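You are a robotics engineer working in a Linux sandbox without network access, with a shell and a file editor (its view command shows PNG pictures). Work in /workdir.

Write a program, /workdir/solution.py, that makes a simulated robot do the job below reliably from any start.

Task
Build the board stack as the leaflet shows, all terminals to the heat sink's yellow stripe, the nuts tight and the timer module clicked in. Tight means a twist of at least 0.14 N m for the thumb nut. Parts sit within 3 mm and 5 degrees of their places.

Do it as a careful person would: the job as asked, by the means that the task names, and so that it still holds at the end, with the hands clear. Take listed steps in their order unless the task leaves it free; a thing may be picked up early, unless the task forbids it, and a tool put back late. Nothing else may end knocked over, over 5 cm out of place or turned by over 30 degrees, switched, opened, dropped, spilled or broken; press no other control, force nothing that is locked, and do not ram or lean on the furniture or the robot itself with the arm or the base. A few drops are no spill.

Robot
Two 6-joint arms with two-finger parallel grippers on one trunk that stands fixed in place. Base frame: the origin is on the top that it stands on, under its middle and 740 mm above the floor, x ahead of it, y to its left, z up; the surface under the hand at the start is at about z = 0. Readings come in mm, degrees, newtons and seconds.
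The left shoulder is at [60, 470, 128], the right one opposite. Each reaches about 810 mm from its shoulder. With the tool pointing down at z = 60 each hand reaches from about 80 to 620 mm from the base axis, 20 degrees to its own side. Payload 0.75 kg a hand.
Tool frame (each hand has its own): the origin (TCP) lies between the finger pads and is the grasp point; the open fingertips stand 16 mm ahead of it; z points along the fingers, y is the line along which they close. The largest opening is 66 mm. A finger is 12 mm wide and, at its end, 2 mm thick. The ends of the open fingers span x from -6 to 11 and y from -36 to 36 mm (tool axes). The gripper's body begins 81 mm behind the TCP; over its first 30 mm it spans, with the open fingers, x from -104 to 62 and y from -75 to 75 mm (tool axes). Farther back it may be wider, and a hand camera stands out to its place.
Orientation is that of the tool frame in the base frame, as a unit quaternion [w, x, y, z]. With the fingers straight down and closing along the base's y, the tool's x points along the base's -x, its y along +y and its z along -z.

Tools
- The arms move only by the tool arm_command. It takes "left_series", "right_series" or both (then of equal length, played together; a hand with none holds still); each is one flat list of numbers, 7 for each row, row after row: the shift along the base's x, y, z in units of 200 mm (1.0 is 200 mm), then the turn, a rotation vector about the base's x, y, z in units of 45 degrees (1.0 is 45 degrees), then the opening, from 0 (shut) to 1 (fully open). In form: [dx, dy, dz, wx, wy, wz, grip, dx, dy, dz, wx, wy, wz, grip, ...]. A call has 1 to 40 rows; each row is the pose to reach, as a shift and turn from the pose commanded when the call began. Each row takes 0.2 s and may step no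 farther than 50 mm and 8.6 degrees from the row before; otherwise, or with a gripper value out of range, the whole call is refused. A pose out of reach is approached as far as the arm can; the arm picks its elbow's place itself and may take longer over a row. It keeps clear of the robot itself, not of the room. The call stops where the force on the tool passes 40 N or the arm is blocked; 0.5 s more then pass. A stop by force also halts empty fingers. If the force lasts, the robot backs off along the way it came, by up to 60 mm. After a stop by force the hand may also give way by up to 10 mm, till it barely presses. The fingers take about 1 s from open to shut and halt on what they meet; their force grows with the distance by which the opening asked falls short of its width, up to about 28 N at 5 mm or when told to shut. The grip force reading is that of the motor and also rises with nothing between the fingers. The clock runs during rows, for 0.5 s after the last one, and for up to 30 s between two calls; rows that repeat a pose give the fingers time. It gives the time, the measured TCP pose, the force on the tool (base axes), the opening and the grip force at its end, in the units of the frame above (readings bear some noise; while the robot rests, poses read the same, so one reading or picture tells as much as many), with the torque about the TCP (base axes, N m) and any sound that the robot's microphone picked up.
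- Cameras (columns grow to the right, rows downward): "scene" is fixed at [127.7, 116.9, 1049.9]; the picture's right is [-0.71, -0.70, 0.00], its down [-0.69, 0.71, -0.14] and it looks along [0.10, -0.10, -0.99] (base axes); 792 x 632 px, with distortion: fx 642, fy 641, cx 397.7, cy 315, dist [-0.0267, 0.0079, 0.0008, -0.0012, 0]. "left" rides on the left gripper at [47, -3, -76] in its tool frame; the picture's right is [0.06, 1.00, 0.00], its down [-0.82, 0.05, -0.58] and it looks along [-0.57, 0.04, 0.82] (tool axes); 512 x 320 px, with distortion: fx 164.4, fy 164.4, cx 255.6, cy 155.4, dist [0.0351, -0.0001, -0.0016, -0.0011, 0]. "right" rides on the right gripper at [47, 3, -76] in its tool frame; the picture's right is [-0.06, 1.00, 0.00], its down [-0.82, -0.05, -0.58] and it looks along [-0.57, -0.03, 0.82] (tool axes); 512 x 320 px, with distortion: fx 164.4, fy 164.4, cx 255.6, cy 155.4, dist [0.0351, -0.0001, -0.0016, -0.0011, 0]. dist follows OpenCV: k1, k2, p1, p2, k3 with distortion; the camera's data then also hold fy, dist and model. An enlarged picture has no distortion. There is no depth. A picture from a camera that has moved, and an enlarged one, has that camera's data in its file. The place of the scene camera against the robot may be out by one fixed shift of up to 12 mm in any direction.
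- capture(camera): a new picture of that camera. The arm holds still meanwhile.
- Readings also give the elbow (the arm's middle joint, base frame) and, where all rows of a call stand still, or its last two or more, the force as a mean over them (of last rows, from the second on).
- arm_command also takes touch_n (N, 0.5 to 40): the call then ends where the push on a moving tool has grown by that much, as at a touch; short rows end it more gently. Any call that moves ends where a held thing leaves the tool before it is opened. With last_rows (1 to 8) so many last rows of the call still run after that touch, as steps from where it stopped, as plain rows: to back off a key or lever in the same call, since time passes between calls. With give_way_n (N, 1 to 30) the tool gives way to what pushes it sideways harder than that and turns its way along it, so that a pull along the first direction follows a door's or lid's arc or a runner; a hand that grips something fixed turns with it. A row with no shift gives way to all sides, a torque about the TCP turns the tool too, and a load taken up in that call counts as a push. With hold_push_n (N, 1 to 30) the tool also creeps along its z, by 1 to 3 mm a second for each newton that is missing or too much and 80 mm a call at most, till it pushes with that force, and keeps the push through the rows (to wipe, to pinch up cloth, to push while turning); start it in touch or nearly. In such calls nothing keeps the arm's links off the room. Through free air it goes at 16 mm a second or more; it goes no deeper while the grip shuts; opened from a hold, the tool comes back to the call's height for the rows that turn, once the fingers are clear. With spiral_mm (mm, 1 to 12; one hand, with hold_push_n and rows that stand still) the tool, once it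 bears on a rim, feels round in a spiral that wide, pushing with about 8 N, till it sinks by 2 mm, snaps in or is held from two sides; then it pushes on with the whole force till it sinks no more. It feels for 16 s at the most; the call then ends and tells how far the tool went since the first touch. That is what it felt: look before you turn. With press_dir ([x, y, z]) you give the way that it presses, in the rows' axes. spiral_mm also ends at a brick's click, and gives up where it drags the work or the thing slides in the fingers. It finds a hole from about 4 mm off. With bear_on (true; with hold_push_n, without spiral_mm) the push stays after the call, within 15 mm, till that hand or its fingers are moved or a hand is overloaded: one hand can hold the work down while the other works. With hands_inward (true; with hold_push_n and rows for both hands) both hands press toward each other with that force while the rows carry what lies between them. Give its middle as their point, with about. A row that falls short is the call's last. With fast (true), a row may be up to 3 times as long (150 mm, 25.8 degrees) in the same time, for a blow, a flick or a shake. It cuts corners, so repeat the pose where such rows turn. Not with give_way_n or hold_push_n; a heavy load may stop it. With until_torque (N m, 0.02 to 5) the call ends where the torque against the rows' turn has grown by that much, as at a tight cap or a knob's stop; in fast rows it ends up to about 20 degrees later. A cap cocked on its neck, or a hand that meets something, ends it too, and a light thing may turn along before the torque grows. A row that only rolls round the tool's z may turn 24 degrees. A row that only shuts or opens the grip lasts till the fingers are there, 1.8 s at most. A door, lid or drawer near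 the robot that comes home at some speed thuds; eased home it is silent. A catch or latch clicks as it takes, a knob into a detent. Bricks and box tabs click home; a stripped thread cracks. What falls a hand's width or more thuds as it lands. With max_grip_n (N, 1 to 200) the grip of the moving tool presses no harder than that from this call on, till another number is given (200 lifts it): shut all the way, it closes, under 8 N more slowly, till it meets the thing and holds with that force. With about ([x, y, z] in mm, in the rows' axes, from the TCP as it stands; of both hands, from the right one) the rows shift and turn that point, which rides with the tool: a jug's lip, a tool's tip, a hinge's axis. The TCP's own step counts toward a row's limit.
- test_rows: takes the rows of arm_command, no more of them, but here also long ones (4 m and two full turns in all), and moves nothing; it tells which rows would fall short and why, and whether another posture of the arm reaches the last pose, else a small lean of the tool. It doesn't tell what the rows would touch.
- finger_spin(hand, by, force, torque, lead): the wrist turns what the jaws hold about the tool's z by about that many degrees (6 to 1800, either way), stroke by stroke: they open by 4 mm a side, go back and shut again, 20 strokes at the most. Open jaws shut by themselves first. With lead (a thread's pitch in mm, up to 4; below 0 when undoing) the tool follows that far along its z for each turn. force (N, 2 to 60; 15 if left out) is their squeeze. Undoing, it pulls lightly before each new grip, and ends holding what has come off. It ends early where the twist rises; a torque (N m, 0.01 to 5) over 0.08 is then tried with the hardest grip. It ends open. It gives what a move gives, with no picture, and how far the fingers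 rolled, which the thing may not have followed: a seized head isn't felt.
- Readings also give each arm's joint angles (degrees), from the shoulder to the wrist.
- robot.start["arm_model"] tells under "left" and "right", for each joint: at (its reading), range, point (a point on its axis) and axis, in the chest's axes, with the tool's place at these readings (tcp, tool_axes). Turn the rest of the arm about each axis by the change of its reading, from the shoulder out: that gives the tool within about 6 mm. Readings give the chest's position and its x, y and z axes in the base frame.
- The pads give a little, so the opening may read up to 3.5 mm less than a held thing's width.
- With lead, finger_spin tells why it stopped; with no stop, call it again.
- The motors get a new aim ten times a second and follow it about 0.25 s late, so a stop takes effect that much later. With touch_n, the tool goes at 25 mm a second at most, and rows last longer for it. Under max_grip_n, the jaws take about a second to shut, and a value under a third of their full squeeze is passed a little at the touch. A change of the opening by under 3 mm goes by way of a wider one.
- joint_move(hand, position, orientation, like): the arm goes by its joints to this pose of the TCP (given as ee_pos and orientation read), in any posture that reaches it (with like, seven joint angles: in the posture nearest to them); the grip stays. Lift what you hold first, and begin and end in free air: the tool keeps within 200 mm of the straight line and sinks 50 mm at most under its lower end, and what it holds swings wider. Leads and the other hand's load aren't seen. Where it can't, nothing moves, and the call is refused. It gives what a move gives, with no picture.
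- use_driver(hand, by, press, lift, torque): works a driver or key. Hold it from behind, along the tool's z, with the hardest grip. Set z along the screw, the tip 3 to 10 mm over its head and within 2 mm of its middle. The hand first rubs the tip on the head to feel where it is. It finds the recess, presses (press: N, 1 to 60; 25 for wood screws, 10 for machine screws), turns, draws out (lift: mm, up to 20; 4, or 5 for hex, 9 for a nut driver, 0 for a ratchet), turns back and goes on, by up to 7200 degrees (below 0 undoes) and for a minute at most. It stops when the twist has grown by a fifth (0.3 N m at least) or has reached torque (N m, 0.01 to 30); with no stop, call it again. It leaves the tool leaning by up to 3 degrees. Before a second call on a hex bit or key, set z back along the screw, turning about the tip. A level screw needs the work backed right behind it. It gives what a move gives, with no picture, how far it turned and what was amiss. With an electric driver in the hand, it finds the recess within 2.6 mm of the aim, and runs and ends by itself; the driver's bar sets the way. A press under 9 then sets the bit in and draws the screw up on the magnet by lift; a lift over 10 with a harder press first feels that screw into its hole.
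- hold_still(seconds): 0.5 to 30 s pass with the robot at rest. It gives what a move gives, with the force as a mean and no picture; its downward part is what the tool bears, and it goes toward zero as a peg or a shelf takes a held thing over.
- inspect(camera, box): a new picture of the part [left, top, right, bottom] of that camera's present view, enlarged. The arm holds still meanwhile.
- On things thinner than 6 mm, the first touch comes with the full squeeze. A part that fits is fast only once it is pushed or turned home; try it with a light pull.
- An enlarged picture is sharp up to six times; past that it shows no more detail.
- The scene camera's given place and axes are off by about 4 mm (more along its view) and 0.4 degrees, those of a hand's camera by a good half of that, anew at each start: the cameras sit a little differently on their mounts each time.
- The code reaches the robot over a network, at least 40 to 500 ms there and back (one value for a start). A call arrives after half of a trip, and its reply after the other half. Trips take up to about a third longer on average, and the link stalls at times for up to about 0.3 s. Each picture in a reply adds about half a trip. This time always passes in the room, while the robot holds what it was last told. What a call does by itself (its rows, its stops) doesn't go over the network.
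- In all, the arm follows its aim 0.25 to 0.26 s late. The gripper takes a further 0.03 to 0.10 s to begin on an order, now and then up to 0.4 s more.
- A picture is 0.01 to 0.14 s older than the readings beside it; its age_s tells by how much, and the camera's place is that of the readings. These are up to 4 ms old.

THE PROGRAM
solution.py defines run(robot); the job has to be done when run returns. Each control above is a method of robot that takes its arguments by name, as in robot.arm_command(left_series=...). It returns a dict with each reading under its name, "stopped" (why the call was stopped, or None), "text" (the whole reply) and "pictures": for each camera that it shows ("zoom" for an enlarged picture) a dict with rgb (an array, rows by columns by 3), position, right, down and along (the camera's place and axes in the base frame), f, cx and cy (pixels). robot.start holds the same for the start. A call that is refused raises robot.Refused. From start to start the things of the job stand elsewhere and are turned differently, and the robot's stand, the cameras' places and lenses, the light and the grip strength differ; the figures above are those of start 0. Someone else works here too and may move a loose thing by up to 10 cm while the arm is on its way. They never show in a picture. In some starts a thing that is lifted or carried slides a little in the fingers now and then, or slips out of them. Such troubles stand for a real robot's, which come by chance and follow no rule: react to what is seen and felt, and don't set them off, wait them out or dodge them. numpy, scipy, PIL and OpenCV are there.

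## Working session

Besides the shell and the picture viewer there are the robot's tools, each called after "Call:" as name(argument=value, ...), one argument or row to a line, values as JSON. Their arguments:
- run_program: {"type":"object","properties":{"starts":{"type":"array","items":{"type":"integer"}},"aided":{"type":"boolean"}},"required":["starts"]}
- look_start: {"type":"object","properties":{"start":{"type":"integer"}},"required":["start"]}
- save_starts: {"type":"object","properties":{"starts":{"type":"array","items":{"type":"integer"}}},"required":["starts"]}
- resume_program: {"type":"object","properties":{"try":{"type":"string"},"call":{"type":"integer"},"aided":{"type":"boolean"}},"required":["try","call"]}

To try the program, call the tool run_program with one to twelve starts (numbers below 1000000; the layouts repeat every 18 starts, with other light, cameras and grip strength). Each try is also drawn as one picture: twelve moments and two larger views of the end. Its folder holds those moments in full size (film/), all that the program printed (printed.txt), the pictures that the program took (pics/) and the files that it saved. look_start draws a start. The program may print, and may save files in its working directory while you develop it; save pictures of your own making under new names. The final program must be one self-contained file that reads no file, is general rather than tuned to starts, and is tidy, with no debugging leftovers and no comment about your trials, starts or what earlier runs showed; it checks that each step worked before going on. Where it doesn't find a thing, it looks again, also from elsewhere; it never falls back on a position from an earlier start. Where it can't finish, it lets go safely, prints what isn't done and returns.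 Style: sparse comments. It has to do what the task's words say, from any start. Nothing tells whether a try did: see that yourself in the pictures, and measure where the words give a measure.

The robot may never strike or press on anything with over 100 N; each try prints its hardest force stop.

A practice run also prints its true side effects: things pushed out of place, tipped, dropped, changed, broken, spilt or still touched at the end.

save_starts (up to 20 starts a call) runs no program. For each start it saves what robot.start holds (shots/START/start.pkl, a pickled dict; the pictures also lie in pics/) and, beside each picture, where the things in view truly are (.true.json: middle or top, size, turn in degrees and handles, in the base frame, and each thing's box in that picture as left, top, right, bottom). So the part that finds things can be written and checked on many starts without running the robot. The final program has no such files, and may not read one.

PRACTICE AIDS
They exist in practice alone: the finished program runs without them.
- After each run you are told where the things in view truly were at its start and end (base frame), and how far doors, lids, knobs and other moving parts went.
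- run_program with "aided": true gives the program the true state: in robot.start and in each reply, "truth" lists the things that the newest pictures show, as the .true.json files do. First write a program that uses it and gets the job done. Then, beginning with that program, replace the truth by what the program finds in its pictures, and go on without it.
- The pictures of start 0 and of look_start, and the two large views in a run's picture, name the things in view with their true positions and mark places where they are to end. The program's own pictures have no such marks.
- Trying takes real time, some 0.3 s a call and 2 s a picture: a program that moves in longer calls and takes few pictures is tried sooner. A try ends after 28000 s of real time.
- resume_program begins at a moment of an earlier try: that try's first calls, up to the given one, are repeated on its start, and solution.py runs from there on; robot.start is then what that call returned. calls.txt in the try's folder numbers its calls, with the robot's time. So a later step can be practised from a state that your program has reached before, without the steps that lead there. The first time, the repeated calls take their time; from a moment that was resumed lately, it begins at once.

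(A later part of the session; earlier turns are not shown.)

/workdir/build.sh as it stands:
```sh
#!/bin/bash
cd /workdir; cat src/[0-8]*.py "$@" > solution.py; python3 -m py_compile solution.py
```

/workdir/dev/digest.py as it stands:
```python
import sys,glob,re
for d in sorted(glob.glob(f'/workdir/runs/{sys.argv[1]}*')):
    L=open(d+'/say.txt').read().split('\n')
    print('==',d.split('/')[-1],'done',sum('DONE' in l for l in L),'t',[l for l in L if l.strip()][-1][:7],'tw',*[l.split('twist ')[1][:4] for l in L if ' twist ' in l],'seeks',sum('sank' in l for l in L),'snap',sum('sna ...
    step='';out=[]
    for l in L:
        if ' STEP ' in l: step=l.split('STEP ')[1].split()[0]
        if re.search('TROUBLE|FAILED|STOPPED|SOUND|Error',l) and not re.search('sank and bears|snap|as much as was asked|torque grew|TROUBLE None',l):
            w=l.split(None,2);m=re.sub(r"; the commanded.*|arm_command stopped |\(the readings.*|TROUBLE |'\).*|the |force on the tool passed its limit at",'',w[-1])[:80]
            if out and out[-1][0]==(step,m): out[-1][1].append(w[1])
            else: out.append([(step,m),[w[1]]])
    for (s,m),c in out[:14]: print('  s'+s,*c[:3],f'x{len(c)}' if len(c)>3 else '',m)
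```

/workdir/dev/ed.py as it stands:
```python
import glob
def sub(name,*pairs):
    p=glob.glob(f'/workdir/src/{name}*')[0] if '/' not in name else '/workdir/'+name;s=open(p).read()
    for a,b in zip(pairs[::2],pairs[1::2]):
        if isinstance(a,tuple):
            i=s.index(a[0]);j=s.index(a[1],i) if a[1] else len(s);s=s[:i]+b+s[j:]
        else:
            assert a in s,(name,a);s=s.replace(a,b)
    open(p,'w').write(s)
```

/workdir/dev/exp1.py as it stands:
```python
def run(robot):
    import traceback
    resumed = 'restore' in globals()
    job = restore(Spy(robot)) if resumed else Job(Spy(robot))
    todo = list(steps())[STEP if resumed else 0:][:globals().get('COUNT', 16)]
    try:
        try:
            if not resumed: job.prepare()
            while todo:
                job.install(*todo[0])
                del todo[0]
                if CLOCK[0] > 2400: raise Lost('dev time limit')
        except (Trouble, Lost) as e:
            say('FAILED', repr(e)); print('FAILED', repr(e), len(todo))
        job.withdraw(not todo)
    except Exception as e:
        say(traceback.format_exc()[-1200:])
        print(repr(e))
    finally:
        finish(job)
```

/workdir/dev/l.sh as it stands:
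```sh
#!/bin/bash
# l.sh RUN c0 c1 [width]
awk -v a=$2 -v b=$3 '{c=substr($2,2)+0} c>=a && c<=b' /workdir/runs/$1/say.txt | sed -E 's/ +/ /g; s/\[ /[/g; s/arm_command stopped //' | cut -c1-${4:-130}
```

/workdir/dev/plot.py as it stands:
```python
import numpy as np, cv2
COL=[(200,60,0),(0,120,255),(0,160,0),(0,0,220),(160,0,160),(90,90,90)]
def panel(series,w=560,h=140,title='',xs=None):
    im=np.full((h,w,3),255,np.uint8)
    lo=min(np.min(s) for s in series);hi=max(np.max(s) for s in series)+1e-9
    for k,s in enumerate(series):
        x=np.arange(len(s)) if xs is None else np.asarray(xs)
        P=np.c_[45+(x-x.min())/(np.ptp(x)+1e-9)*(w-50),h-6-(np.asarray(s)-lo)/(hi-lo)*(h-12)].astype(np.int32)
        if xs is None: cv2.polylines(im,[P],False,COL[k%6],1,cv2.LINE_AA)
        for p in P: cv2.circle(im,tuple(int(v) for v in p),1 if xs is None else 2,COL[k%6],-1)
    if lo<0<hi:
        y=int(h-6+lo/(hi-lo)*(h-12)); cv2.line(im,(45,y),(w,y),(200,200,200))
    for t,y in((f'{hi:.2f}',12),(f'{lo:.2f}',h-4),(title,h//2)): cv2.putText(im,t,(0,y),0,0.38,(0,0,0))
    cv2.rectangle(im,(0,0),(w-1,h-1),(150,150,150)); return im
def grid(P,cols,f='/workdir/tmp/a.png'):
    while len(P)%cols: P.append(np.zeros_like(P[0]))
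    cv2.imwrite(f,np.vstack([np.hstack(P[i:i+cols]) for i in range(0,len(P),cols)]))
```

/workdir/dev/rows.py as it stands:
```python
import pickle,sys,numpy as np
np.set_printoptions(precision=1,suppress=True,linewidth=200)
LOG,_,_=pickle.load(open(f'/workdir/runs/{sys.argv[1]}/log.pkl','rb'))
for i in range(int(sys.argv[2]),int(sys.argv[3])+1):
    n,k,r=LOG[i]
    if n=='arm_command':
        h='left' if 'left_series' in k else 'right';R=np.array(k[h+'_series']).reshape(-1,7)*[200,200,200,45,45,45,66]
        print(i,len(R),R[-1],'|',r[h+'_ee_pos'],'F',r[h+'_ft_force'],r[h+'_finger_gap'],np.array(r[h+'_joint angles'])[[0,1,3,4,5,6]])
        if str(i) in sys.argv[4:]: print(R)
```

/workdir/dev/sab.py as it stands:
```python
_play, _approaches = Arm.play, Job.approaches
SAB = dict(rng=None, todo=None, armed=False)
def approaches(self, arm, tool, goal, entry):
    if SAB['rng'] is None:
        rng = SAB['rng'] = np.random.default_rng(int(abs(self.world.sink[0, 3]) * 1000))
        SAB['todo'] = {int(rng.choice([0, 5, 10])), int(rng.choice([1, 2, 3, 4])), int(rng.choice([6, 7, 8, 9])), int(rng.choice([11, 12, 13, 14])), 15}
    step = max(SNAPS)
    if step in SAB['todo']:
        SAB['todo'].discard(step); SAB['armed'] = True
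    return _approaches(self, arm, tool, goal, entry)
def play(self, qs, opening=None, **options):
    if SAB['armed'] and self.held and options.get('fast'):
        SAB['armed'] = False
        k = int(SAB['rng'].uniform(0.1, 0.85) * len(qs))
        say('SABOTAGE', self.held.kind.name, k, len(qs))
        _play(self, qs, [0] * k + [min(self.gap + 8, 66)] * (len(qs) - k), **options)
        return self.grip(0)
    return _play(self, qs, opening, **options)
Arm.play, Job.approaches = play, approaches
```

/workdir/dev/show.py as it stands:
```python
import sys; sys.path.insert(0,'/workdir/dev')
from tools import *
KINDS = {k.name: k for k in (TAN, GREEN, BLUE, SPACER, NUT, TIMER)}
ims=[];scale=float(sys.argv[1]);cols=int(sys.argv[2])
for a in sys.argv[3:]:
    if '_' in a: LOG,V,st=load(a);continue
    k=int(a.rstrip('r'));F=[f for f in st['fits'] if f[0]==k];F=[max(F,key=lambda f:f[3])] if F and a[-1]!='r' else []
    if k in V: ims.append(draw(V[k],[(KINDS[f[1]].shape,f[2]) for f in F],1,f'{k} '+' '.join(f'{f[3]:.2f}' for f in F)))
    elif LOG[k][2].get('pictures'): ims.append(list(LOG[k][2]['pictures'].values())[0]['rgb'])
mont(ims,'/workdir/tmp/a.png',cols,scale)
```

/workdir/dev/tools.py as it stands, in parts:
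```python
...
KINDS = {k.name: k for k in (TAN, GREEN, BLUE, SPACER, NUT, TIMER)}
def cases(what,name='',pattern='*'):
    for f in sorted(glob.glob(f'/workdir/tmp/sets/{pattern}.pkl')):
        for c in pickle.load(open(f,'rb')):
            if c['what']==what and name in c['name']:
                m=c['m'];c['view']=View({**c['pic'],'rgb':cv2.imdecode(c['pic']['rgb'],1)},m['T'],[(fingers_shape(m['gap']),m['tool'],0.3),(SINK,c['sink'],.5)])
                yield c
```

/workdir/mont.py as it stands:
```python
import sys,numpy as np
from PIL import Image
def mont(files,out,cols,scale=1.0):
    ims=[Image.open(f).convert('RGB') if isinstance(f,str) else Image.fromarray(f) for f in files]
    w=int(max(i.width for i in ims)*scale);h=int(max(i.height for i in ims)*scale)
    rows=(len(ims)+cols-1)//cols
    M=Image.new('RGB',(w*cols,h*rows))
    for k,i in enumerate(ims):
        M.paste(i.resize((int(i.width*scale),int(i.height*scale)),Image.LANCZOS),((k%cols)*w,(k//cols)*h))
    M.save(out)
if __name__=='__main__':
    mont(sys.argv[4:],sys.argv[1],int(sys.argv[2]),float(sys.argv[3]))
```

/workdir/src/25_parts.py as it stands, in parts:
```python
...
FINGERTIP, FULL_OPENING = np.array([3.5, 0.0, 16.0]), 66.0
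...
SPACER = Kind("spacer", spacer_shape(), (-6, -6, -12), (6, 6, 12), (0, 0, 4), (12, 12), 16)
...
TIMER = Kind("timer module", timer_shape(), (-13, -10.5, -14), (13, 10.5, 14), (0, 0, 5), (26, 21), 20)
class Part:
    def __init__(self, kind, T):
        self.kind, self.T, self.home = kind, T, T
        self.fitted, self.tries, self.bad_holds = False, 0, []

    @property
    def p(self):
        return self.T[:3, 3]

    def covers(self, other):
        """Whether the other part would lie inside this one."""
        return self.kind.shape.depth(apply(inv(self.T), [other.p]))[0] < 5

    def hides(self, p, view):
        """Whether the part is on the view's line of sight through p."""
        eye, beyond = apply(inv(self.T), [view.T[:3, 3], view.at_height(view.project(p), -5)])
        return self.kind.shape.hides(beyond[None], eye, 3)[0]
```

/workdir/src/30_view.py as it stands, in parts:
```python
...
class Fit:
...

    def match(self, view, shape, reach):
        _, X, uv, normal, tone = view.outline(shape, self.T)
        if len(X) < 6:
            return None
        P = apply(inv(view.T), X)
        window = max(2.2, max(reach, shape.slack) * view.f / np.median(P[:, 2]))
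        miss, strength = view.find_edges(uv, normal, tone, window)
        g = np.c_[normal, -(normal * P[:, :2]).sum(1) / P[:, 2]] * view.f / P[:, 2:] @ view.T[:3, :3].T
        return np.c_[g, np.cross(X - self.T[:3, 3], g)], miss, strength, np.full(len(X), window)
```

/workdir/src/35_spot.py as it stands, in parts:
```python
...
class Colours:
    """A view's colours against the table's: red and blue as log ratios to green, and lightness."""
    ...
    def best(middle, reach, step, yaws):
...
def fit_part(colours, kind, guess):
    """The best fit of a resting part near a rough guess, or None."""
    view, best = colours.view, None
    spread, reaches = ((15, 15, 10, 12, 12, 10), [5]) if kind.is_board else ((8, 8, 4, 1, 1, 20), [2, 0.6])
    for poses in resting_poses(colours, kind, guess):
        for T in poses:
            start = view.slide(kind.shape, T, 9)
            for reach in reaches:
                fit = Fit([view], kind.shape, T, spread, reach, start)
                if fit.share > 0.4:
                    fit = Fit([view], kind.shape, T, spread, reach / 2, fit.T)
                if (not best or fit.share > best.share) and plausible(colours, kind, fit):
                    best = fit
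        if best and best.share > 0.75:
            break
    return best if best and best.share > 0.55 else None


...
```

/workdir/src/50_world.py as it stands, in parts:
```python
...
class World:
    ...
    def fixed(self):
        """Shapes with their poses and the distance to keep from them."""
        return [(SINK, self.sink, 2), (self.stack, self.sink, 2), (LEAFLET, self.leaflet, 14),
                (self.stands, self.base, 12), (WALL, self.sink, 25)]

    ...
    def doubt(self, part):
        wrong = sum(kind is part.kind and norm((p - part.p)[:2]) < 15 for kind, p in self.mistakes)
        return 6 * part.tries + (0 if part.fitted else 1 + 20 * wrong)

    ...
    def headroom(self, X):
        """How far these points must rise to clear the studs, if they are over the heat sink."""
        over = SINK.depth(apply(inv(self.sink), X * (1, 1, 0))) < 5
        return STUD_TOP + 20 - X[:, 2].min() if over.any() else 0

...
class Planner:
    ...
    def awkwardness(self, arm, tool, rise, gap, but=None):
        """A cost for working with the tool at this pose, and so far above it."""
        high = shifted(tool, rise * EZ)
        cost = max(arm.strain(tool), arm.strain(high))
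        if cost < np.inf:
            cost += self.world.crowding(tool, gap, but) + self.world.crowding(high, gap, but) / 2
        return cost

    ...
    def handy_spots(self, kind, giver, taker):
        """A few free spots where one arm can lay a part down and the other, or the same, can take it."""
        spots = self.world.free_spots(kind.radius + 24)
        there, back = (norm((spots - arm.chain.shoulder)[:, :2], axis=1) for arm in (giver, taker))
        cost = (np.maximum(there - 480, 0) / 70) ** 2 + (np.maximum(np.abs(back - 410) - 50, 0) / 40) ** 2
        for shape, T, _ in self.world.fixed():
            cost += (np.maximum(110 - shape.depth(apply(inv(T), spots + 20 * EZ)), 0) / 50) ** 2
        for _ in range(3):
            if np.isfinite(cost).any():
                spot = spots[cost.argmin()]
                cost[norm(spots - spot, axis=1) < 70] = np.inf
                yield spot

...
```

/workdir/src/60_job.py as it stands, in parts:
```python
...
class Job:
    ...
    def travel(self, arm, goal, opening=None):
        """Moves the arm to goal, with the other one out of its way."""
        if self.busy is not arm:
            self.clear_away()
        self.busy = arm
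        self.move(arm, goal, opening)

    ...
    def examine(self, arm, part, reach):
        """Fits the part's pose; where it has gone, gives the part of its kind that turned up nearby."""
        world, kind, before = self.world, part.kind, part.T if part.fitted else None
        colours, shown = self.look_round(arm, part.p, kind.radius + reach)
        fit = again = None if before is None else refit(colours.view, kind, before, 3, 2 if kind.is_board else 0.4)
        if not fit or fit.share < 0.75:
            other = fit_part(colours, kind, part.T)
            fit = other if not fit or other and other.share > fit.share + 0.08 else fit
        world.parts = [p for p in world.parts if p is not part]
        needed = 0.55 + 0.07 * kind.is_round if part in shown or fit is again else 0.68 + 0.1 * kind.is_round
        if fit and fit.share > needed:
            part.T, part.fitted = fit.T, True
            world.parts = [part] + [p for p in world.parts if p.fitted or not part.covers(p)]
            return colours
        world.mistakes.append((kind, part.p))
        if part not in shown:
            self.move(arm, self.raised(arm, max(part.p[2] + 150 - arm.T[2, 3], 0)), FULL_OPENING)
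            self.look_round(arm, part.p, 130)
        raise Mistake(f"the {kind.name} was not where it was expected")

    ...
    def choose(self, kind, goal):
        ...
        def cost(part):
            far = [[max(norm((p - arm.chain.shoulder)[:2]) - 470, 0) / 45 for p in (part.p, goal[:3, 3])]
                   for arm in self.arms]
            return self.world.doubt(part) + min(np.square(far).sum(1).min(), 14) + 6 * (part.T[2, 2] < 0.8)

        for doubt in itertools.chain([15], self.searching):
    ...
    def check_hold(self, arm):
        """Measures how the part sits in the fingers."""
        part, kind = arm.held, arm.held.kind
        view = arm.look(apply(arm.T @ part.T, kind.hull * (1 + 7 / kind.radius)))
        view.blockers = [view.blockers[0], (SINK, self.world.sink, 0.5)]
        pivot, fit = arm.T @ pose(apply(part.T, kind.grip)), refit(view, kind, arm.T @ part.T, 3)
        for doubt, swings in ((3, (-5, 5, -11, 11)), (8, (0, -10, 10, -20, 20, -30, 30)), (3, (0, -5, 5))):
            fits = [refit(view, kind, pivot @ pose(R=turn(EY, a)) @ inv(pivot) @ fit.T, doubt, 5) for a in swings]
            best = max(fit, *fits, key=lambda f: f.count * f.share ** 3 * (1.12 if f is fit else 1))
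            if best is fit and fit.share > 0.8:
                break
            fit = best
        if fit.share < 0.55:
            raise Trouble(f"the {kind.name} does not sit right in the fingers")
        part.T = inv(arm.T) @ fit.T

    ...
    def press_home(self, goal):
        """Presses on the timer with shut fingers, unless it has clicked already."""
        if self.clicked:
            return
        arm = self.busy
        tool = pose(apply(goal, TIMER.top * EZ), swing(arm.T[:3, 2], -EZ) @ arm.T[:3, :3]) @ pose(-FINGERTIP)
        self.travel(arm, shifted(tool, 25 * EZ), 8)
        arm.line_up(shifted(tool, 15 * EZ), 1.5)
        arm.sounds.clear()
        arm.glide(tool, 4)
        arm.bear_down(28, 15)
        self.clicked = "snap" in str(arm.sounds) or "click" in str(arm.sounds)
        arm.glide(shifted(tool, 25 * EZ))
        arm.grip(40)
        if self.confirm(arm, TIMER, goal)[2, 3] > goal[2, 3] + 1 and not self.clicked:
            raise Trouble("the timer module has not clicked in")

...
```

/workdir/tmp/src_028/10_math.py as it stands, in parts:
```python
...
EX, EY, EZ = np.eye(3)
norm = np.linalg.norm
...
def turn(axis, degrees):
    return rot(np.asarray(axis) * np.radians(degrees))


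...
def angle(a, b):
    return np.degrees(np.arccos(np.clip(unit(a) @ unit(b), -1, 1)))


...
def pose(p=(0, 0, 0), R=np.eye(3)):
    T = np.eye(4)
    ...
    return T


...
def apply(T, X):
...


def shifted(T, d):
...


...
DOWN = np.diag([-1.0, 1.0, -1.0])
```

```bash
cd /workdir; dev/l.sh 030_start41 567 595 190 | grep  "fit_part\|examined\|held\|plan"; dev/l.sh 030_start41 612 660 190 | grep  "fit_part\|examined\|held\|plan\|roll\|TROU" | head -14; python3 dev/rows.py 030_start43 662 665;  python3 dev/show.py 0.8 3 030_start43 660r 661r 664r 675r 030_start41 596 604
```

```text
1002.6 c574 fit_part thumb nut 1.00 69 [233.8 -159. 9.2] yaw -0.0 tilt 0.0 TRUTH thumb nut [240.0, -146.0, 13.0] yaw -112.0 tilt 180
1002.6 c574 examined [233.8 -159. 9.2] yaw -0.0 tilt 0.0 TRUTH thumb nut [240.0, -146.0, 13.0] yaw -112.0 tilt 180
1013.1 c580 plan thumb nut [234. -159. 9.] right 0.26 leans 0 0 [280. -39. 109.]
1015.1 c582 examined [234.4 -159.4 8.5] yaw 0.0 tilt 0.0 0.30/31 0.31/32 0.19/20 0.77/80 TRUTH thumb nut [240.0, -146.0, 13.0] yaw -112.0 tilt 180
1015.1 c582 plan thumb nut [234. -159. 8.] right 2.51 leans 0 0 [280. -39. 109.]
1020.0 c586 examined [234.4 -159.3 7.9] yaw 0.0 tilt 0.1 0.86/89 TRUTH thumb nut [240.0, -146.0, 13.0] yaw -112.0 tilt 180
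1026.6 c591 held [1.49 -0.14 14.16] tilt 0.59 z 142.76 0.87/80 0.90/84 0.88/81 0.84/77 0.78/72 
1062.5 c613 fit_part thumb nut 0.82 92 [279. -36.7 96.1] yaw -180.0 tilt 179.7 TRUTH thumb nut [285.0, -23.0, 94.0] yaw -57.0 tilt 180
1062.5 c613 examined [279. -36.7 96.1] yaw -180.0 tilt 179.7 TRUTH thumb nut [285.0, -23.0, 94.0] yaw -57.0 tilt 180
1062.5 c613 plan thumb nut [279. -37. 96.] right 13.81 stopover leans 55 35 [418. -276. 17.]
1082.2 c615 examined [279.3 -37.8 94.7] yaw 180.0 tilt 179.7 0.89/115 TRUTH thumb nut [285.0, -23.0, 94.0] yaw -57.0 tilt 180
1082.2 c615 plan thumb nut [279. -38. 95.] right 13.84 stopover leans 44 45 [417. -275. 16.]
1106.7 c619 examined [279.6 -37.2 94.4] yaw 180.0 tilt 179.8 0.88/115 TRUTH thumb nut [285.0, -23.0, 94.0] yaw -57.0 tilt 180
1114.7 c624 held [5.14 -0.08 15.12] tilt 136.42 z 39.45 0.86/95 0.89/99 0.84/95 0.86/95 0.83/94 
1122.2 c628 plan thumb nut [424. -286. 10.] right 13.02 stopover leans 45 45 [145. -111. 17.]
1127.1 c631 examined [425.7 -286.7 10.2] yaw -150.8 tilt 90.2 0.95/101 TRUTH thumb nut [432.0, -273.0, 10.0] yaw -150.0 tilt 90
1127.1 c631 plan thumb nut [426. -287. 10.] right 12.12 stopover leans 45 45 [145. -111. 17.]
1132.8 c635 examined [425.9 -287.4 10.3] yaw -150.8 tilt 90.2 0.93/98 TRUTH thumb nut [432.0, -273.0, 10.0] yaw -150.0 tilt 90
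1141.8 c640 held [-0.98 -0.14 14.24] tilt 44.98 z 36.38 0.99/94 1.00/95 0.99/92 1.00/93 0.89/68
1148.7 c644 plan thumb nut [147. -118. 7.] right 0.86 leans 0 0 [280. -39. 109.]
1152.5 c647 examined [147.9 -118.1 6.8] yaw -119.4 tilt 0.5 0.93/96 TRUTH thumb nut [154.0, -105.0, 7.0] yaw 120.0 tilt 0
662 10 [ -1.8  -1.8 -37.3   0.5  -0.1  -0.5   0. ] | [236.5, 101.0, 125.3] F [-1.2, 1.1, -0.7] 18.3 [ 65.2  11.   95.8  -1.5  71.5 150.5]
663 5 [ -2.    0.  -19.6   0.8   0.5  -0.4   0. ] | [233.8, 98.3, 121.4] F [-1.8, 0.7, 18.7] 18.3 [ 65.5  10.9  96.7  -1.2  69.8 150.5]
```

View /workdir/tmp/a.png

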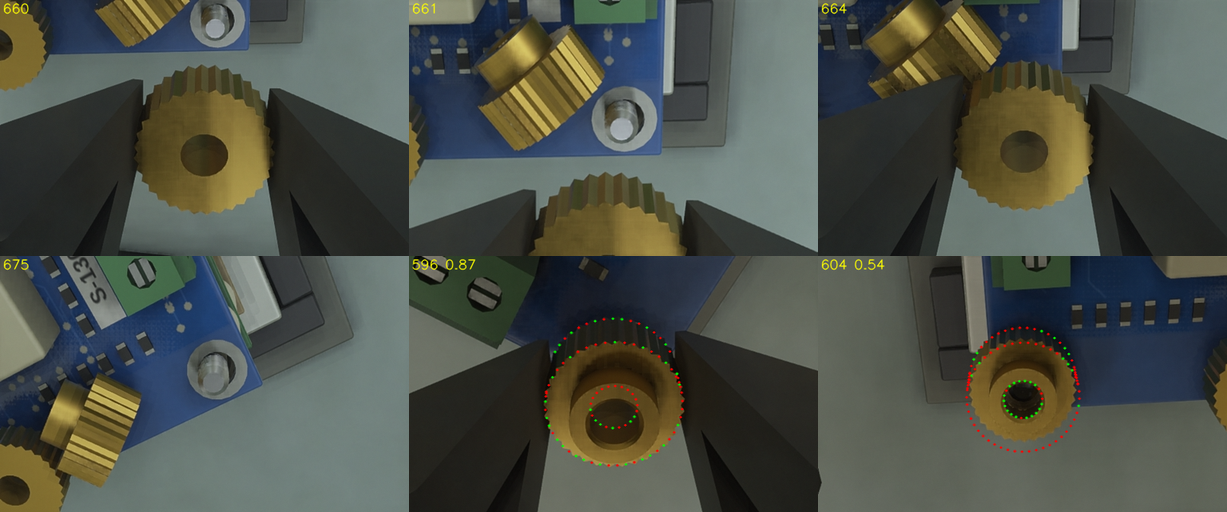

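```bash
cd /workdir; cat > tmp/e.py <<'E'
import sys; sys.path.insert(0,'dev')
from ed import sub
sub('30','''    def match(self''','''    @property
    def score(self):
        return self.count * self.share ** 4

    def match(self''')
sub('35',"if (not best or fit.share > best.share) and","if (not best or fit.score > best.score) and")
sub('60','''        if not fit or fit.share < 0.75:''','''        if not fit or fit.share < 0.9:''',"other.share > fit.share + 0.08","other.score > 1.3 * fit.score",
"f.count * f.share ** 3 * (1.12 if f is fit else 1)","f.score * (1.15 if f is fit else 1)",
('''        arm = self.busy
        tool = pose(apply(goal, TIMER.top''','''        self.travel(arm, shifted(tool, 25 * EZ), 8)'''),
'''        tools = [goal @ pose(TIMER.top * EZ, turn(EZ, yaw) @ DOWN) @ pose(-FINGERTIP) for yaw in range(0, 360, 45)]
        arm, tool = min(itertools.product(self.arms, tools), key=lambda option: self.planner.awkwardness(*option, 25, 40))
''',
'''            return self.world.doubt(part) + min(np.square(far).sum(1).min(), 14) + 6 * (part.T[2, 2] < 0.8)
''','''            lying, in_the_way = part.T[2, 2] < 0.8, part.fitted and self.world.headroom(part.p[None]) > 0
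            return self.world.doubt(part) + min(np.square(far).sum(1).min(), 14) + 6 * lying - 20 * in_the_way
''')
sub('50','''        for shape, T, _ in self.world.fixed():
            cost += (np''','''        cost += (norm(spots - self.world.sink[:3, 3], axis=1) / 450) ** 6
        for shape, T, _ in self.world.fixed():
            cost += (np''')
E
python3 tmp/e.py; cat > tmp/ex.py <<'E'
import sys; sys.path.insert(0,'dev')
from tools import *
rng=np.random.default_rng(0)
R={True:[],False:[]}
for i,c in enumerate(cases('exam',sys.argv[1])):
    kind=KINDS[c['name']];tt=c['truth'] and (c['truth'].get('tilt') or 0)
    if c['truth'] and tt<3 and i%int(sys.argv[2]): continue
    col=Colours(c['view'],c['m']['table'])
    f=fit_part(col,kind,shifted(c['T'],np.r_[rng.normal(0,2,2),0]))
    s=f.share if f else 0;t=f and angle(f.T[:3,2],EZ)
    R[bool(c['truth'])].append(s)
    if f and c['truth'] and kind is SPACER: t,tt=min(t,180-t),min(tt,180-tt)
    if bool(c['truth'])!=(s>0.7) or (f and c['truth'] and abs(t-tt)>12): print(c['run'],c['call'],bool(c['truth']),round(s,2),round(c['share'],2),c['T'][:3,3].round(),f and round(t),tt)
for k,v in R.items():
    if v: print(k,len(v),np.percentile(v,[0,5,50,95,100],axis=0).T)
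E
export OMP_NUM_THREADS=1 OPENBLAS_NUM_THREADS=1; (python3 tmp/ex.py nut 3; python3 tmp/ex.py timer 1) > tmp/o1.txt & (python3 tmp/ex.py spacer 6;python3 tmp/ex.py board 3) > tmp/o2.txt; wait; cat tmp/o1.txt tmp/o2.txt
```

```text
True 176 [0.81 0.86 0.97 1.   1.  ]
False 9 [0.   0.   0.   0.58 0.58]
True 75 [0.76 0.82 0.92 0.95 1.  ]
028_start38 136 False 0.75 0.75 [ 449. -409.    4.] 90 []
030_start43 73 True 0.77 0.66 [131. 110.   9.] 90 77
030_start43 77 True 0.79 0.64 [131. 110.   8.] 90 77
030_start45 133 True 1.0 0.98 [ 381. -145.   12.] 0 90
030_start45 141 True 0.91 0.91 [ 381. -145.   12.] 0 90
030_start45 145 True 0.95 0.95 [ 381. -145.   12.] 0 90
030_start45 323 False 0.99 0.96 [ 456. -332.   11.] 0 []
030_start45 327 False 0.99 0.99 [ 456. -332.   12.] 0 []
True 159 [0.7  0.81 0.95 1.   1.  ]
False 25 [0.   0.   0.   0.94 0.99]
028_start38 288 False 0.94 0.94 [320. 320.  10.] 8 []
030_start21 53 True 0 0 [278. 162.   4.] None 173
030_start21 57 True 0.55 0 [278. 162.   4.] 8 173
030_start41 191 False 0.84 0 [181.  90.  28.] 5 []
True 170 [0.   0.86 0.94 0.98 1.  ]
False 9 [0.   0.   0.   0.9  0.94]
```

```bash
cd /workdir; ./build.sh; python3 dev/lint.py; ./build.sh dev/hooks.py dev/sab.py dev/exp1.py; rm -rf tmp/src_031; cp -r src tmp/src_031
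```

```text
unused globals ['run']
unused attrs ['__lt__']
unknown attrs ['FIRM', 'LIGHT', 'LOOSE', 'REACH']
long lines 28
```

Call:
run_program(
  starts=[39,41,45,46,48,49,50,51],
  aided=true,
)

```text
start 39: the program ran to its end; ended at 1599 s after 746 calls; force stops 0; side effects: none; picture: runs/031_start39/film.png
truly, at the start (base frame, mm): stacking board middle [242.0, 296.0, 21.0], turned -161.0 degrees; stacking board middle [21.0, 256.0, 18.0], turned 169.0 degrees; stacking board middle [35.0, 126.0, 9.0], turned -9.0 degrees; spacer middle [106.0, 45.0, 12.0], turned -77.0 degrees; spacer middle [272.0, -306.0, 18.0], turned -128.0 degrees; spacer middle [-75.0, -162.0, 12.0], turned -9.0 degrees; spacer middle [330.0, -408.0, 12.0], turned 95.0 degrees; spacer middle [472.0, -217.0, 12.0], turned -177.0 degrees; spacer middle [319.0, -47.0, 12.0], turned -15.0 degrees; spacer middle [419.0, -284.0, 12.0], turned 180.0 degrees; spacer middle [371.0, -324.0, 12.0], turned -176.0 degrees; thumb nut middle [17.0, -201.0, 7.0], turned -57.0 degrees; thumb nut middle [345.0, -164.0, 7.0], turned -106.0 degrees; thumb nut middle [234.0, -153.0, 7.0], turned 92.0 degrees; thumb nut middle [131.0, -128.0, 7.0], turned -123.0 degrees; timer module middle [313.0, 16.0, 14.0], turned 121.0 degrees
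truly, at the end (base frame, mm): stacking board middle [207.0, -10.0, 41.0], turned -90.0 degrees; stacking board middle [207.0, -10.0, 67.0], turned -90.0 degrees; stacking board middle [207.0, -10.0, 94.0], turned -90.0 degrees; spacer middle [229.0, 53.0, 73.0], turned -96.0 degrees; spacer middle [229.0, -73.0, 73.0], turned -50.0 degrees; spacer middle [185.0, 53.0, 73.0], turned -177.0 degrees; spacer middle [229.0, -73.0, 46.0], turned -123.0 degrees; spacer middle [185.0, -73.0, 73.0], turned 4.0 degrees; spacer middle [185.0, 52.0, 46.0], turned -135.0 degrees; spacer middle [185.0, -73.0, 46.0], turned -121.0 degrees; thumb nut middle [229.0, -73.0, 94.0], turned 29.0 degrees; thumb nut middle [185.0, -73.0, 94.0], turned -5.0 degrees; thumb nut middle [229.0, 53.0, 94.0], turned -166.0 degrees; thumb nut middle [185.0, 53.0, 94.0], turned -145.0 degrees; timer module middle [219.0, -9.0, 102.0], turned -91.0 degrees; notebook middle [468.0, 470.0, 7.0], turned -96.0 degrees

start 41: the program ran to its end; ended at 1594 s after 899 calls; force stops 0; side effects: none; picture: runs/031_start41/film.png
truly, at the start (base frame, mm): stacking board middle [382.0, 298.0, 19.0], turned 4.0 degrees; stacking board middle [82.0, 279.0, 18.0], turned 174.0 degrees; stacking board middle [252.0, 265.0, 23.0], turned -104.0 degrees; spacer middle [147.0, -358.0, 12.0], turned -112.0 degrees; spacer middle [269.0, -103.0, 6.0], turned 1.0 degrees; spacer middle [413.0, -72.0, 12.0], turned -35.0 degrees; spacer middle [113.0, -142.0, 12.0], turned -137.0 degrees; spacer middle [393.0, 11.0, 12.0], turned -5.0 degrees; spacer middle [402.0, 163.0, 12.0], turned 164.0 degrees; spacer middle [420.0, 109.0, 12.0], turned 104.0 degrees; spacer middle [272.0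, -175.0, 18.0], turned -130.0 degrees; thumb nut middle [462.0, -224.0, 7.0], turned 121.0 degrees; thumb nut middle [198.0, -164.0, 7.0], turned 109.0 degrees; thumb nut middle [180.0, -241.0, 7.0], turned -38.0 degrees; thumb nut middle [187.0, -89.0, 7.0], turned -28.0 degrees; timer module middle [341.0, -340.0, 14.0], turned 118.0 degrees
truly, at the end (base frame, mm): stacking board middle [308.0, 39.0, 41.0], turned -90.0 degrees; stacking board middle [308.0, 40.0, 67.0], turned -90.0 degrees; stacking board middle [308.0, 39.0, 94.0], turned -90.0 degrees; spacer middle [329.0, -23.0, 73.0], turned 114.0 degrees; spacer middle [329.0, -24.0, 46.0], turned -159.0 degrees; spacer middle [286.0, -24.0, 73.0], turned -18.0 degrees; spacer middle [286.0, 102.0, 73.0], turned -109.0 degrees; spacer middle [329.0, 102.0, 73.0], turned 8.0 degrees; spacer middle [286.0, 102.0, 46.0], turned -40.0 degrees; spacer middle [330.0, 102.0, 46.0], turned 89.0 degrees; spacer middle [285.0, -24.0, 46.0], turned -130.0 degrees; thumb nut middle [286.0, 102.0, 94.0], turned -54.0 degrees; thumb nut middle [330.0, -24.0, 94.0], turned -133.0 degrees; thumb nut middle [286.0, -24.0, 94.0], turned -55.0 degrees; thumb nut middle [330.0, 102.0, 94.0], turned -38.0 degrees; timer module middle [459.0, 224.0, 14.0], turned 41.0 degrees
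FAILED Lost('no timer module was found') 1

start 45: the program ran to its end; ended at 2114 s after 933 calls; force stops 0; side effects: none; picture: runs/031_start45/film.png
truly, at the start (base frame, mm): stacking board middle [447.0, 313.0, 16.0], turned -100.0 degrees; stacking board middle [124.0, 309.0, 17.0], turned -177.0 degrees; stacking board middle [277.0, 288.0, 23.0], turned 77.0 degrees; spacer middle [385.0, 103.0, 6.0], turned -180.0 degrees; spacer middle [218.0, 17.0, 12.0], turned -160.0 degrees; spacer middle [487.0, -327.0, 12.0], turned -136.0 degrees; spacer middle [469.0, -140.0, 12.0], turned 30.0 degrees; spacer middle [239.0, -34.0, 12.0], turned -100.0 degrees; spacer middle [477.0, -32.0, 12.0], turned 90.0 degrees; spacer middle [399.0, -135.0, 12.0], turned 161.0 degrees; thumb nut middle [231.0, -388.0, 7.0], turned -118.0 degrees; thumb nut middle [497.0, -95.0, 7.0], turned -135.0 degrees; thumb nut middle [430.0, 5.0, 7.0], turned -150.0 degrees; thumb nut middle [172.0, -181.0, 7.0], turned -13.0 degrees; timer module middle [169.0, 25.0, 14.0], turned 175.0 degrees; heat sink middle [358.0, -10.0, 49.0], turned -90.0 degrees
truly, at the end (base frame, mm): stacking board middle [359.0, -10.0, 41.0], turned -90.0 degrees; stacking board middle [359.0, -9.0, 67.0], turned -90.0 degrees; stacking board middle [358.0, -9.0, 94.0], turned -90.0 degrees; spacer middle [337.0, 54.0, 46.0], turned 51.0 degrees; spacer middle [337.0, -72.0, 73.0], turned -109.0 degrees; spacer middle [337.0, -72.0, 46.0], turned 42.0 degrees; spacer middle [380.0, -72.0, 73.0], turned 7.0 degrees; spacer middle [336.0, 54.0, 73.0], turned 103.0 degrees; spacer middle [380.0, -72.0, 46.0], turned 169.0 degrees; thumb nut middle [381.0, 54.0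, 94.0], turned 61.0 degrees; thumb nut middle [381.0, -72.0, 94.0], turned -49.0 degrees; thumb nut middle [337.0, -72.0, 94.0], turned -66.0 degrees; thumb nut middle [337.0, 54.0, 94.0], turned 115.0 degrees; timer module middle [371.0, -9.0, 102.0], turned -91.0 degrees; board rest middle [284.0, 279.0, 7.0], turned -102.0 degrees; peg plate middle [361.0, -260.0, 7.0], turned -90.0 degrees

start 46: the program ran to its end; ended at 1360 s after 781 calls; force stops 0; side effects: none; picture: runs/031_start46/film.png
truly, at the start (base frame, mm): stacking board middle [397.0, 383.0, 19.0], turned 29.0 degrees; stacking board middle [124.0, 262.0, 17.0], turned -149.0 degrees; stacking board middle [299.0, 289.0, 23.0], turned -73.0 degrees; spacer middle [263.0, -254.0, 12.0], turned -91.0 degrees; spacer middle [263.0, -53.0, 12.0], turned -69.0 degrees; spacer middle [476.0, -313.0, 12.0], turned 74.0 degrees; spacer middle [116.0, -116.0, 12.0], turned 128.0 degrees; spacer middle [379.0, 114.0, 12.0], turned -26.0 degrees; spacer middle [386.0, 170.0, 12.0], turned 59.0 degrees; spacer middle [268.0, -393.0, 12.0], turned 149.0 degrees; spacer middle [108.0, -291.0, 12.0], turned -67.0 degrees; thumb nut middle [182.0, -129.0, 7.0], turned 86.0 degrees; thumb nut middle [453.0, -48.0, 7.0], turned -118.0 degrees; thumb nut middle [163.0, -290.0, 7.0], turned -125.0 degrees; thumb nut middle [484.0, -429.0, 7.0], turned -37.0 degrees; timer module middle [157.0, -12.0, 14.0], turned 128.0 degrees
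truly, at the end (base frame, mm): stacking board middle [358.0, -10.0, 41.0], turned -91.0 degrees; stacking board middle [358.0, -10.0, 67.0], turned -91.0 degrees; stacking board middle [357.0, -9.0, 94.0], turned -91.0 degrees; spacer middle [336.0, 53.0, 73.0], turned -142.0 degrees; spacer middle [335.0, -72.0, 46.0], turned -83.0 degrees; spacer middle [336.0, 53.0, 46.0], turned -36.0 degrees; spacer middle [380.0, 52.0, 46.0], turned 15.0 degrees; spacer middle [335.0, -73.0, 73.0], turned -85.0 degrees; thumb nut middle [337.0, 53.0, 94.0], turned -139.0 degrees; thumb nut middle [335.0, -73.0, 94.0], turned 8.0 degrees; thumb nut middle [379.0, -73.0, 94.0], turned 113.0 degrees; thumb nut middle [381.0, 53.0, 94.0], turned 164.0 degrees; timer module middle [362.0, -17.0, 104.0], turned -86.0 degrees; board rest middle [299.0, 289.0, 7.0], turned -73.0 degrees; peg plate middle [360.0, -260.0, 7.0], turned -90.0 degrees; notebook middle [618.0, 470.0, 7.0], turned -96.0 degrees
FAILED Trouble('the timer module is out of reach') 1

start 48: the program ran to its end; ended at 1173 s after 672 calls; force stops 0; side effects: none; picture: runs/031_start48/film.png
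truly, at the start (base frame, mm): stacking board middle [299.0, 345.0, 19.0], turned -106.0 degrees; stacking board middle [6.0, 241.0, 16.0], turned 151.0 degrees; stacking board middle [207.0, 274.0, 23.0], turned -93.0 degrees; spacer middle [382.0, -45.0, 12.0], turned -132.0 degrees; spacer middle [352.0, 137.0, 12.0], turned -53.0 degrees; spacer middle [126.0, 30.0, 12.0], turned -12.0 degrees; spacer middle [146.0, -240.0, 12.0], turned 52.0 degrees; spacer middle [387.0, 30.0, 12.0], turned -103.0 degrees; spacer middle [278.0, -201.0, 18.0], turned -143.0 degrees; spacer middle [324.0, -237.0, 18.0], turned 3.0 degrees; spacer middle [376.0, -182.0, 12.0], turned -132.0 degrees; thumb nut middle [151.0, -171.0, 7.0], turned 40.0 degrees; thumb nut middle [72.0, -299.0, 7.0], turned 177.0 degrees; thumb nut middle [286.0, -439.0, 7.0], turned 57.0 degrees; timer module middle [375.0, -225.0, 14.0], turned -103.0 degrees; heat sink middle [258.0, -10.0, 49.0], turned -90.0 degrees
truly, at the end (base frame, mm): stacking board middle [246.0, -7.0, 49.0], turned -82.0 degrees; stacking board middle [250.0, -8.0, 75.0], turned -81.0 degrees; stacking board middle [254.0, -8.0, 101.0], turned -81.0 degrees; spacer middle [220.0, 51.0, 86.0], turned -111.0 degrees; spacer middle [216.0, 51.0, 60.0], turned -78.0 degrees; spacer middle [259.0, 58.0, 54.0], turned 11.0 degrees; spacer middle [263.0, 57.0, 80.0], turned 30.0 degrees; spacer middle [281.0, -67.0, 75.0], turned -42.0 degrees; spacer middle [234.0, -73.0, 55.0], turned -119.0 degrees; spacer middle [277.0, -67.0, 49.0], turned 26.0 degrees; spacer middle [238.0, -74.0, 81.0], turned -90.0 degrees; thumb nut middle [285.0, -68.0, 101.0], turned -145.0 degrees; thumb nut middle [223.0, 50.0, 107.0],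 turned -88.0 degrees; thumb nut middle [266.0, 57.0, 101.0], turned -84.0 degrees; timer module middle [375.0, -225.0, 14.0], turned -103.0 degrees; board rest middle [207.0, 275.0, 7.0], turned -93.0 degrees
FAILED Mistake('the thumb nut was not where it was expected') 3

start 49: the program ran to its end; ended at 1391 s after 750 calls; force stops 3, the hardest at 52 N; side effects: none; picture: runs/031_start49/film.png
truly, at the start (base frame, mm): stacking board middle [266.0, 337.0, 23.0], turned -4.0 degrees; stacking board middle [48.0, 310.0, 23.0], turned -70.0 degrees; stacking board middle [150.0, 285.0, 23.0], turned -83.0 degrees; spacer middle [227.0, -128.0, 6.0], turned 6.0 degrees; spacer middle [224.0, -300.0, 18.0], turned 75.0 degrees; spacer middle [382.0, -158.0, 12.0], turned 29.0 degrees; spacer middle [282.0, -204.0, 18.0], turned 88.0 degrees; spacer middle [285.0, 148.0, 12.0], turned 168.0 degrees; spacer middle [164.0, -114.0, 12.0], turned 71.0 degrees; spacer middle [371.0, -369.0, 12.0], turned -81.0 degrees; spacer middle [394.0, 19.0, 12.0], turned -134.0 degrees; thumb nut middle [74.0, -356.0, 7.0], turned -133.0 degrees; thumb nut middle [139.0, -78.0, 7.0], turned -84.0 degrees; thumb nut middle [59.0, -138.0, 7.0], turned -94.0 degrees; thumb nut middle [353.0, -7.0, 7.0], turned -93.0 degrees; timer module middle [444.0, -367.0, 14.0], turned 11.0 degrees
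truly, at the end (base frame, mm): stacking board middle [258.0, -11.0, 41.0], turned -90.0 degrees; stacking board middle [257.0, -10.0, 67.0], turned -90.0 degrees; stacking board middle [257.0, -10.0, 94.0], turned -90.0 degrees; spacer middle [235.0, -73.0, 73.0], turned 82.0 degrees; spacer middle [236.0, 52.0, 73.0], turned 100.0 degrees; spacer middle [279.0, -73.0, 46.0], turned -1.0 degrees; spacer middle [235.0, -74.0, 46.0], turned 100.0 degrees; spacer middle [279.0, 52.0, 46.0], turned 168.0 degrees; spacer middle [279.0, -73.0, 73.0], turned 55.0 degrees; spacer middle [235.0, 52.0, 46.0], turned -24.0 degrees; spacer middle [280.0, 52.0, 73.0], turned -148.0 degrees; thumb nut middle [236.0, 52.0, 94.0], turned -23.0 degrees; thumb nut middle [280.0, 52.0, 94.0], turned -106.0 degrees; thumb nut middle [279.0, -74.0, 94.0], turned -1.0 degrees; thumb nut middle [235.0, -74.0, 94.0], turned -163.0 degrees; timer module middle [382.0, -176.0, 14.0], turned -17.0 degrees
FAILED Trouble('the arm was stopped on its way') 1

start 50: the program ran to its end; ended at 500 s after 319 calls; force stops 0; side effects: none; picture: runs/031_start50/film.png
truly, at the start (base frame, mm): stacking board middle [331.0, 346.0, 21.0], turned -31.0 degrees; stacking board middle [30.0, 287.0, 18.0], turned -32.0 degrees; stacking board middle [195.0, 320.0, 23.0], turned -94.0 degrees; spacer middle [298.0, -74.0, 18.0], turned 72.0 degrees; spacer middle [108.0, -60.0, 12.0], turned 157.0 degrees; spacer middle [80.0, 28.0, 12.0], turned 142.0 degrees; spacer middle [377.0, -85.0, 12.0], turned 146.0 degrees; spacer middle [397.0, -135.0, 12.0], turned -158.0 degrees; spacer middle [138.0, -249.0, 12.0], turned 55.0 degrees; spacer middle [253.0, -126.0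, 18.0], turned 61.0 degrees; spacer middle [328.0, -111.0, 18.0], turned 48.0 degrees; thumb nut middle [260.0, 224.0, 7.0], turned -52.0 degrees; thumb nut middle [160.0, -307.0, 7.0], turned 149.0 degrees; thumb nut middle [107.0, -156.0, 7.0], turned 70.0 degrees; thumb nut middle [380.0, 1.0, 7.0], turned -21.0 degrees; timer module middle [164.0, 93.0, 14.0], turned -176.0 degrees
truly, at the end (base frame, mm): stacking board middle [258.0, 89.0, 41.0], turned -90.0 degrees; stacking board middle [30.0, 287.0, 18.0], turned -32.0 degrees; stacking board middle [195.0, 320.0, 23.0], turned -94.0 degrees; spacer middle [298.0, -74.0, 18.0], turned 72.0 degrees; spacer middle [235.0, 152.0, 46.0], turned 7.0 degrees; spacer middle [279.0, 153.0, 46.0], turned 171.0 degrees; spacer middle [377.0, -85.0, 12.0], turned 146.0 degrees; spacer middle [397.0, -135.0, 12.0], turned -158.0 degrees; spacer middle [138.0, -249.0, 12.0], turned 55.0 degrees; spacer middle [236.0, 26.0, 46.0], turned 76.0 degrees; spacer middle [281.0, 27.0, 46.0], turned 71.0 degrees; thumb nut middle [260.0, 224.0, 7.0], turned -52.0 degrees; thumb nut middle [160.0, -307.0, 7.0], turned 149.0 degrees; thumb nut middle [107.0, -156.0, 7.0], turned 70.0 degrees; thumb nut middle [380.0, 1.0, 7.0], turned -21.0 degrees; timer module middle [164.0, 93.0, 14.0], turned -176.0 degrees
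FAILED Lost('no green board was found') 11

start 51: the program ran to its end; ended at 1233 s after 674 calls; force stops 0; side effects: stack sink tipped; picture: runs/031_start51/film.png
truly, at the start (base frame, mm): stacking board middle [370.0, 250.0, 23.0], turned 62.0 degrees; stacking board middle [93.0, 301.0, 17.0], turned 10.0 degrees; stacking board middle [254.0, 234.0, 19.0], turned -118.0 degrees; spacer middle [422.0, 54.0, 12.0], turned 111.0 degrees; spacer middle [337.0, -90.0, 12.0], turned -135.0 degrees; spacer middle [425.0, -309.0, 12.0], turned 23.0 degrees; spacer middle [218.0, 42.0, 12.0], turned -169.0 degrees; spacer middle [436.0, -139.0, 12.0], turned -149.0 degrees; spacer middle [395.0, 119.0, 12.0], turned 21.0 degrees; spacer middle [428.0, -341.0, 12.0], turned -26.0 degrees; spacer middle [228.0, -56.0, 12.0], turned 149.0 degrees; thumb nut middle [476.0, -302.0, 7.0], turned 151.0 degrees; thumb nut middle [215.0, 93.0, 7.0], turned 161.0 degrees; thumb nut middle [438.0, -184.0, 7.0], turned 169.0 degrees; thumb nut middle [530.0, -183.0, 7.0], turned 41.0 degrees; timer module middle [402.0, -37.0, 14.0], turned 76.0 degrees
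truly, at the end (base frame, mm): stacking board middle [419.0, -115.0, 42.0], turned -131.0 degrees; stacking board middle [439.0, -133.0, 46.0], turned -131.0 degrees; stacking board middle [459.0, -150.0, 51.0], turned -131.0 degrees; spacer middle [486.0, -91.0, 26.0], turned 53.0 degrees; spacer middle [481.0, -86.0, 69.0], turned -87.0 degrees; spacer middle [399.0, -182.0, 68.0], turned 61.0 degrees; spacer middle [467.0, -74.0, 21.0], turned -152.0 degrees; spacer middle [379.0, -165.0, 64.0], turned -138.0 degrees; spacer middle [462.0, -69.0, 64.0], turned 27.0 degrees; spacer middle [404.0, -186.0, 25.0], turned -17.0 degrees; spacer middle [384.0, -169.0, 21.0], turned 60.0 degrees; thumb nut middle [333.0, -23.0, 25.0], turned -14.0 degrees; thumb nut middle [502.0, -105.0, 29.0], turned -128.0 degrees; thumb nut middle [497.0, -100.0, 72.0], turned -86.0 degrees; thumb nut middle [331.0, -22.0, 11.0], turned -145.0 degrees; timer module middle [463.0, -144.0, 10.0], turned 108.0 degrees
FAILED Trouble('the fingers missed the thumb nut') 3
```

```bash
cd /workdir; python3 dev/digest.py 031 | grep -v "SOUND heard: thud"
```

```text
== 031_start39 done 16 t 1598.9  tw 0.23 0.26 0.24 0.25 seeks 2 snap 1
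  s1 c56  Mistake('spacer was not where it was expected
  s4 c137  Slip('spacer has fallen
  s5 c179  Slip('green board has fallen
  s7 c246  Slip('spacer has fallen
  s14 c603  Slip('thumb nut has fallen
  s15 c708  Slip('timer module has fallen
== 031_start41 done 15 t 1593.9  tw 0.26 0.24 0.26 0.28 seeks 3 snap 0
  s1 c68  Slip('spacer has fallen
  s5 c193  Mistake('green board has moved
  s5 c203  Slip('green board has fallen
  s6 c250  Slip('spacer has fallen
  s14 c604  Slip('thumb nut has fallen
  s15 c721  Slip('timer module has fallen
  s15 c732 c811 c895  Mistake('timer module was not where it was expected
  s15 c895  FAILED Lost('no timer module was found
== 031_start45 done 16 t 2113.5  tw 0.18 0.19 0.20 0.24 seeks 9 snap 1
  s3 c113  Slip('spacer has fallen
  s3 c129  Mistake('spacer was not where it was expected
  s6 c209  Slip('spacer has fallen
  s9 c317  Mistake('spacer was not where it was expected
  s10 c353  Slip('blue board has fallen
  s11 c394  Trouble('fingers did not get round thumb nut
  s13 c602 c606  Mistake('thumb nut was not where it was expected
  s13 c617  Slip('thumb nut has fallen
  s13 c628  Mistake('thumb nut was not where it was expected
  s14 c747  Trouble('fingers did not get round thumb nut
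  s15 c841  Mistake('timer module was not where it was expected
  s15 c853  Slip('timer module has fallen
== 031_start46 done 15 t 1359.7  tw 0.24 0.25 0.24 0.25 seeks 4 snap 0
  s0 c43  Slip('tan board has fallen
  s2 c109  Slip('spacer has fallen
  s7 c242  Slip('spacer has fallen
  s13 c515  Slip('thumb nut has fallen
  s15 c691  Slip('timer module has fallen
  s15 c698 c699 c700 x4 Trouble('timer module is out of reach
  s15 c779  FAILED Trouble('timer module is out of reach
== 031_start48 done 13 t 1172.8  tw 0.25 0.25 seeks 2 snap 0
  s2 c79  Mistake('spacer was not where it was expected
  s4 c136  Slip('spacer has fallen
  s5 c180  Slip('green board has fallen
  s5 c212  STOPPED in row 12 (left hand): held thing left tool
  s5 c212  Slip('green board has fallen
  s5 c237  STOPPED in row 10 (left hand): held thing left tool
  s5 c237  Slip('green board has fallen
  s6 c272  Mistake('spacer was not where it was expected
  s6 c283  Slip('spacer has fallen
  s13 c574  STOPPED in row 17 (right hand): held thing left tool
  s13 c574  Slip('thumb nut has fallen
== 031_start49 done 15 t 1390.9  tw 0.28 0.26 0.25 0.24 seeks 2 snap 0
  s3 c113  Slip('spacer has fallen
  s5 c177  Slip('green board has fallen
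  s8 c265  Slip('spacer has fallen
  s12 c439  Slip('thumb nut has fallen
  s15 c645  Slip('timer module has fallen
  s15 c654  Mistake('timer module was not where it was expected
  s15 c728  STOPPED short ["row 4 (row 4: arm can't take that pose from this posture; short 
  s15 c732  Trouble('timer module cannot be reached
  s15 c736  STOPPED in row 13 (right hand):  40 N 
  s15 c736  Trouble('arm was stopped on its way
== 031_start50 done 5 t  500.2  tw seeks 3 snap 0
  s1 c58  Mistake('spacer was not where it was expected
  s2 c93  Slip('spacer has fallen
  s5 c317  FAILED Lost('no green board was found
== 031_start51 done 13 t 1232.7  tw 0.27 0.25 seeks 5 snap 0
  s3 c111  Slip('spacer has fallen
  s8 c262  Slip('spacer has fallen
  s10 c326  Slip('blue board has fallen
  s13 c527  STOPPED in row 17 (right hand): held thing left tool
  s13 c527  Slip('thumb nut has fallen
  s13 c546  Trouble('thumb nut sits askew in fingers
  s13 c593  Slip('thumb nut has fallen
  s13 c626  Mistake('thumb nut was not where it was expected
  s13 c654  Slip('thumb nut has fallen
  s13 c671  FAILED Trouble('fingers missed thumb nut
```

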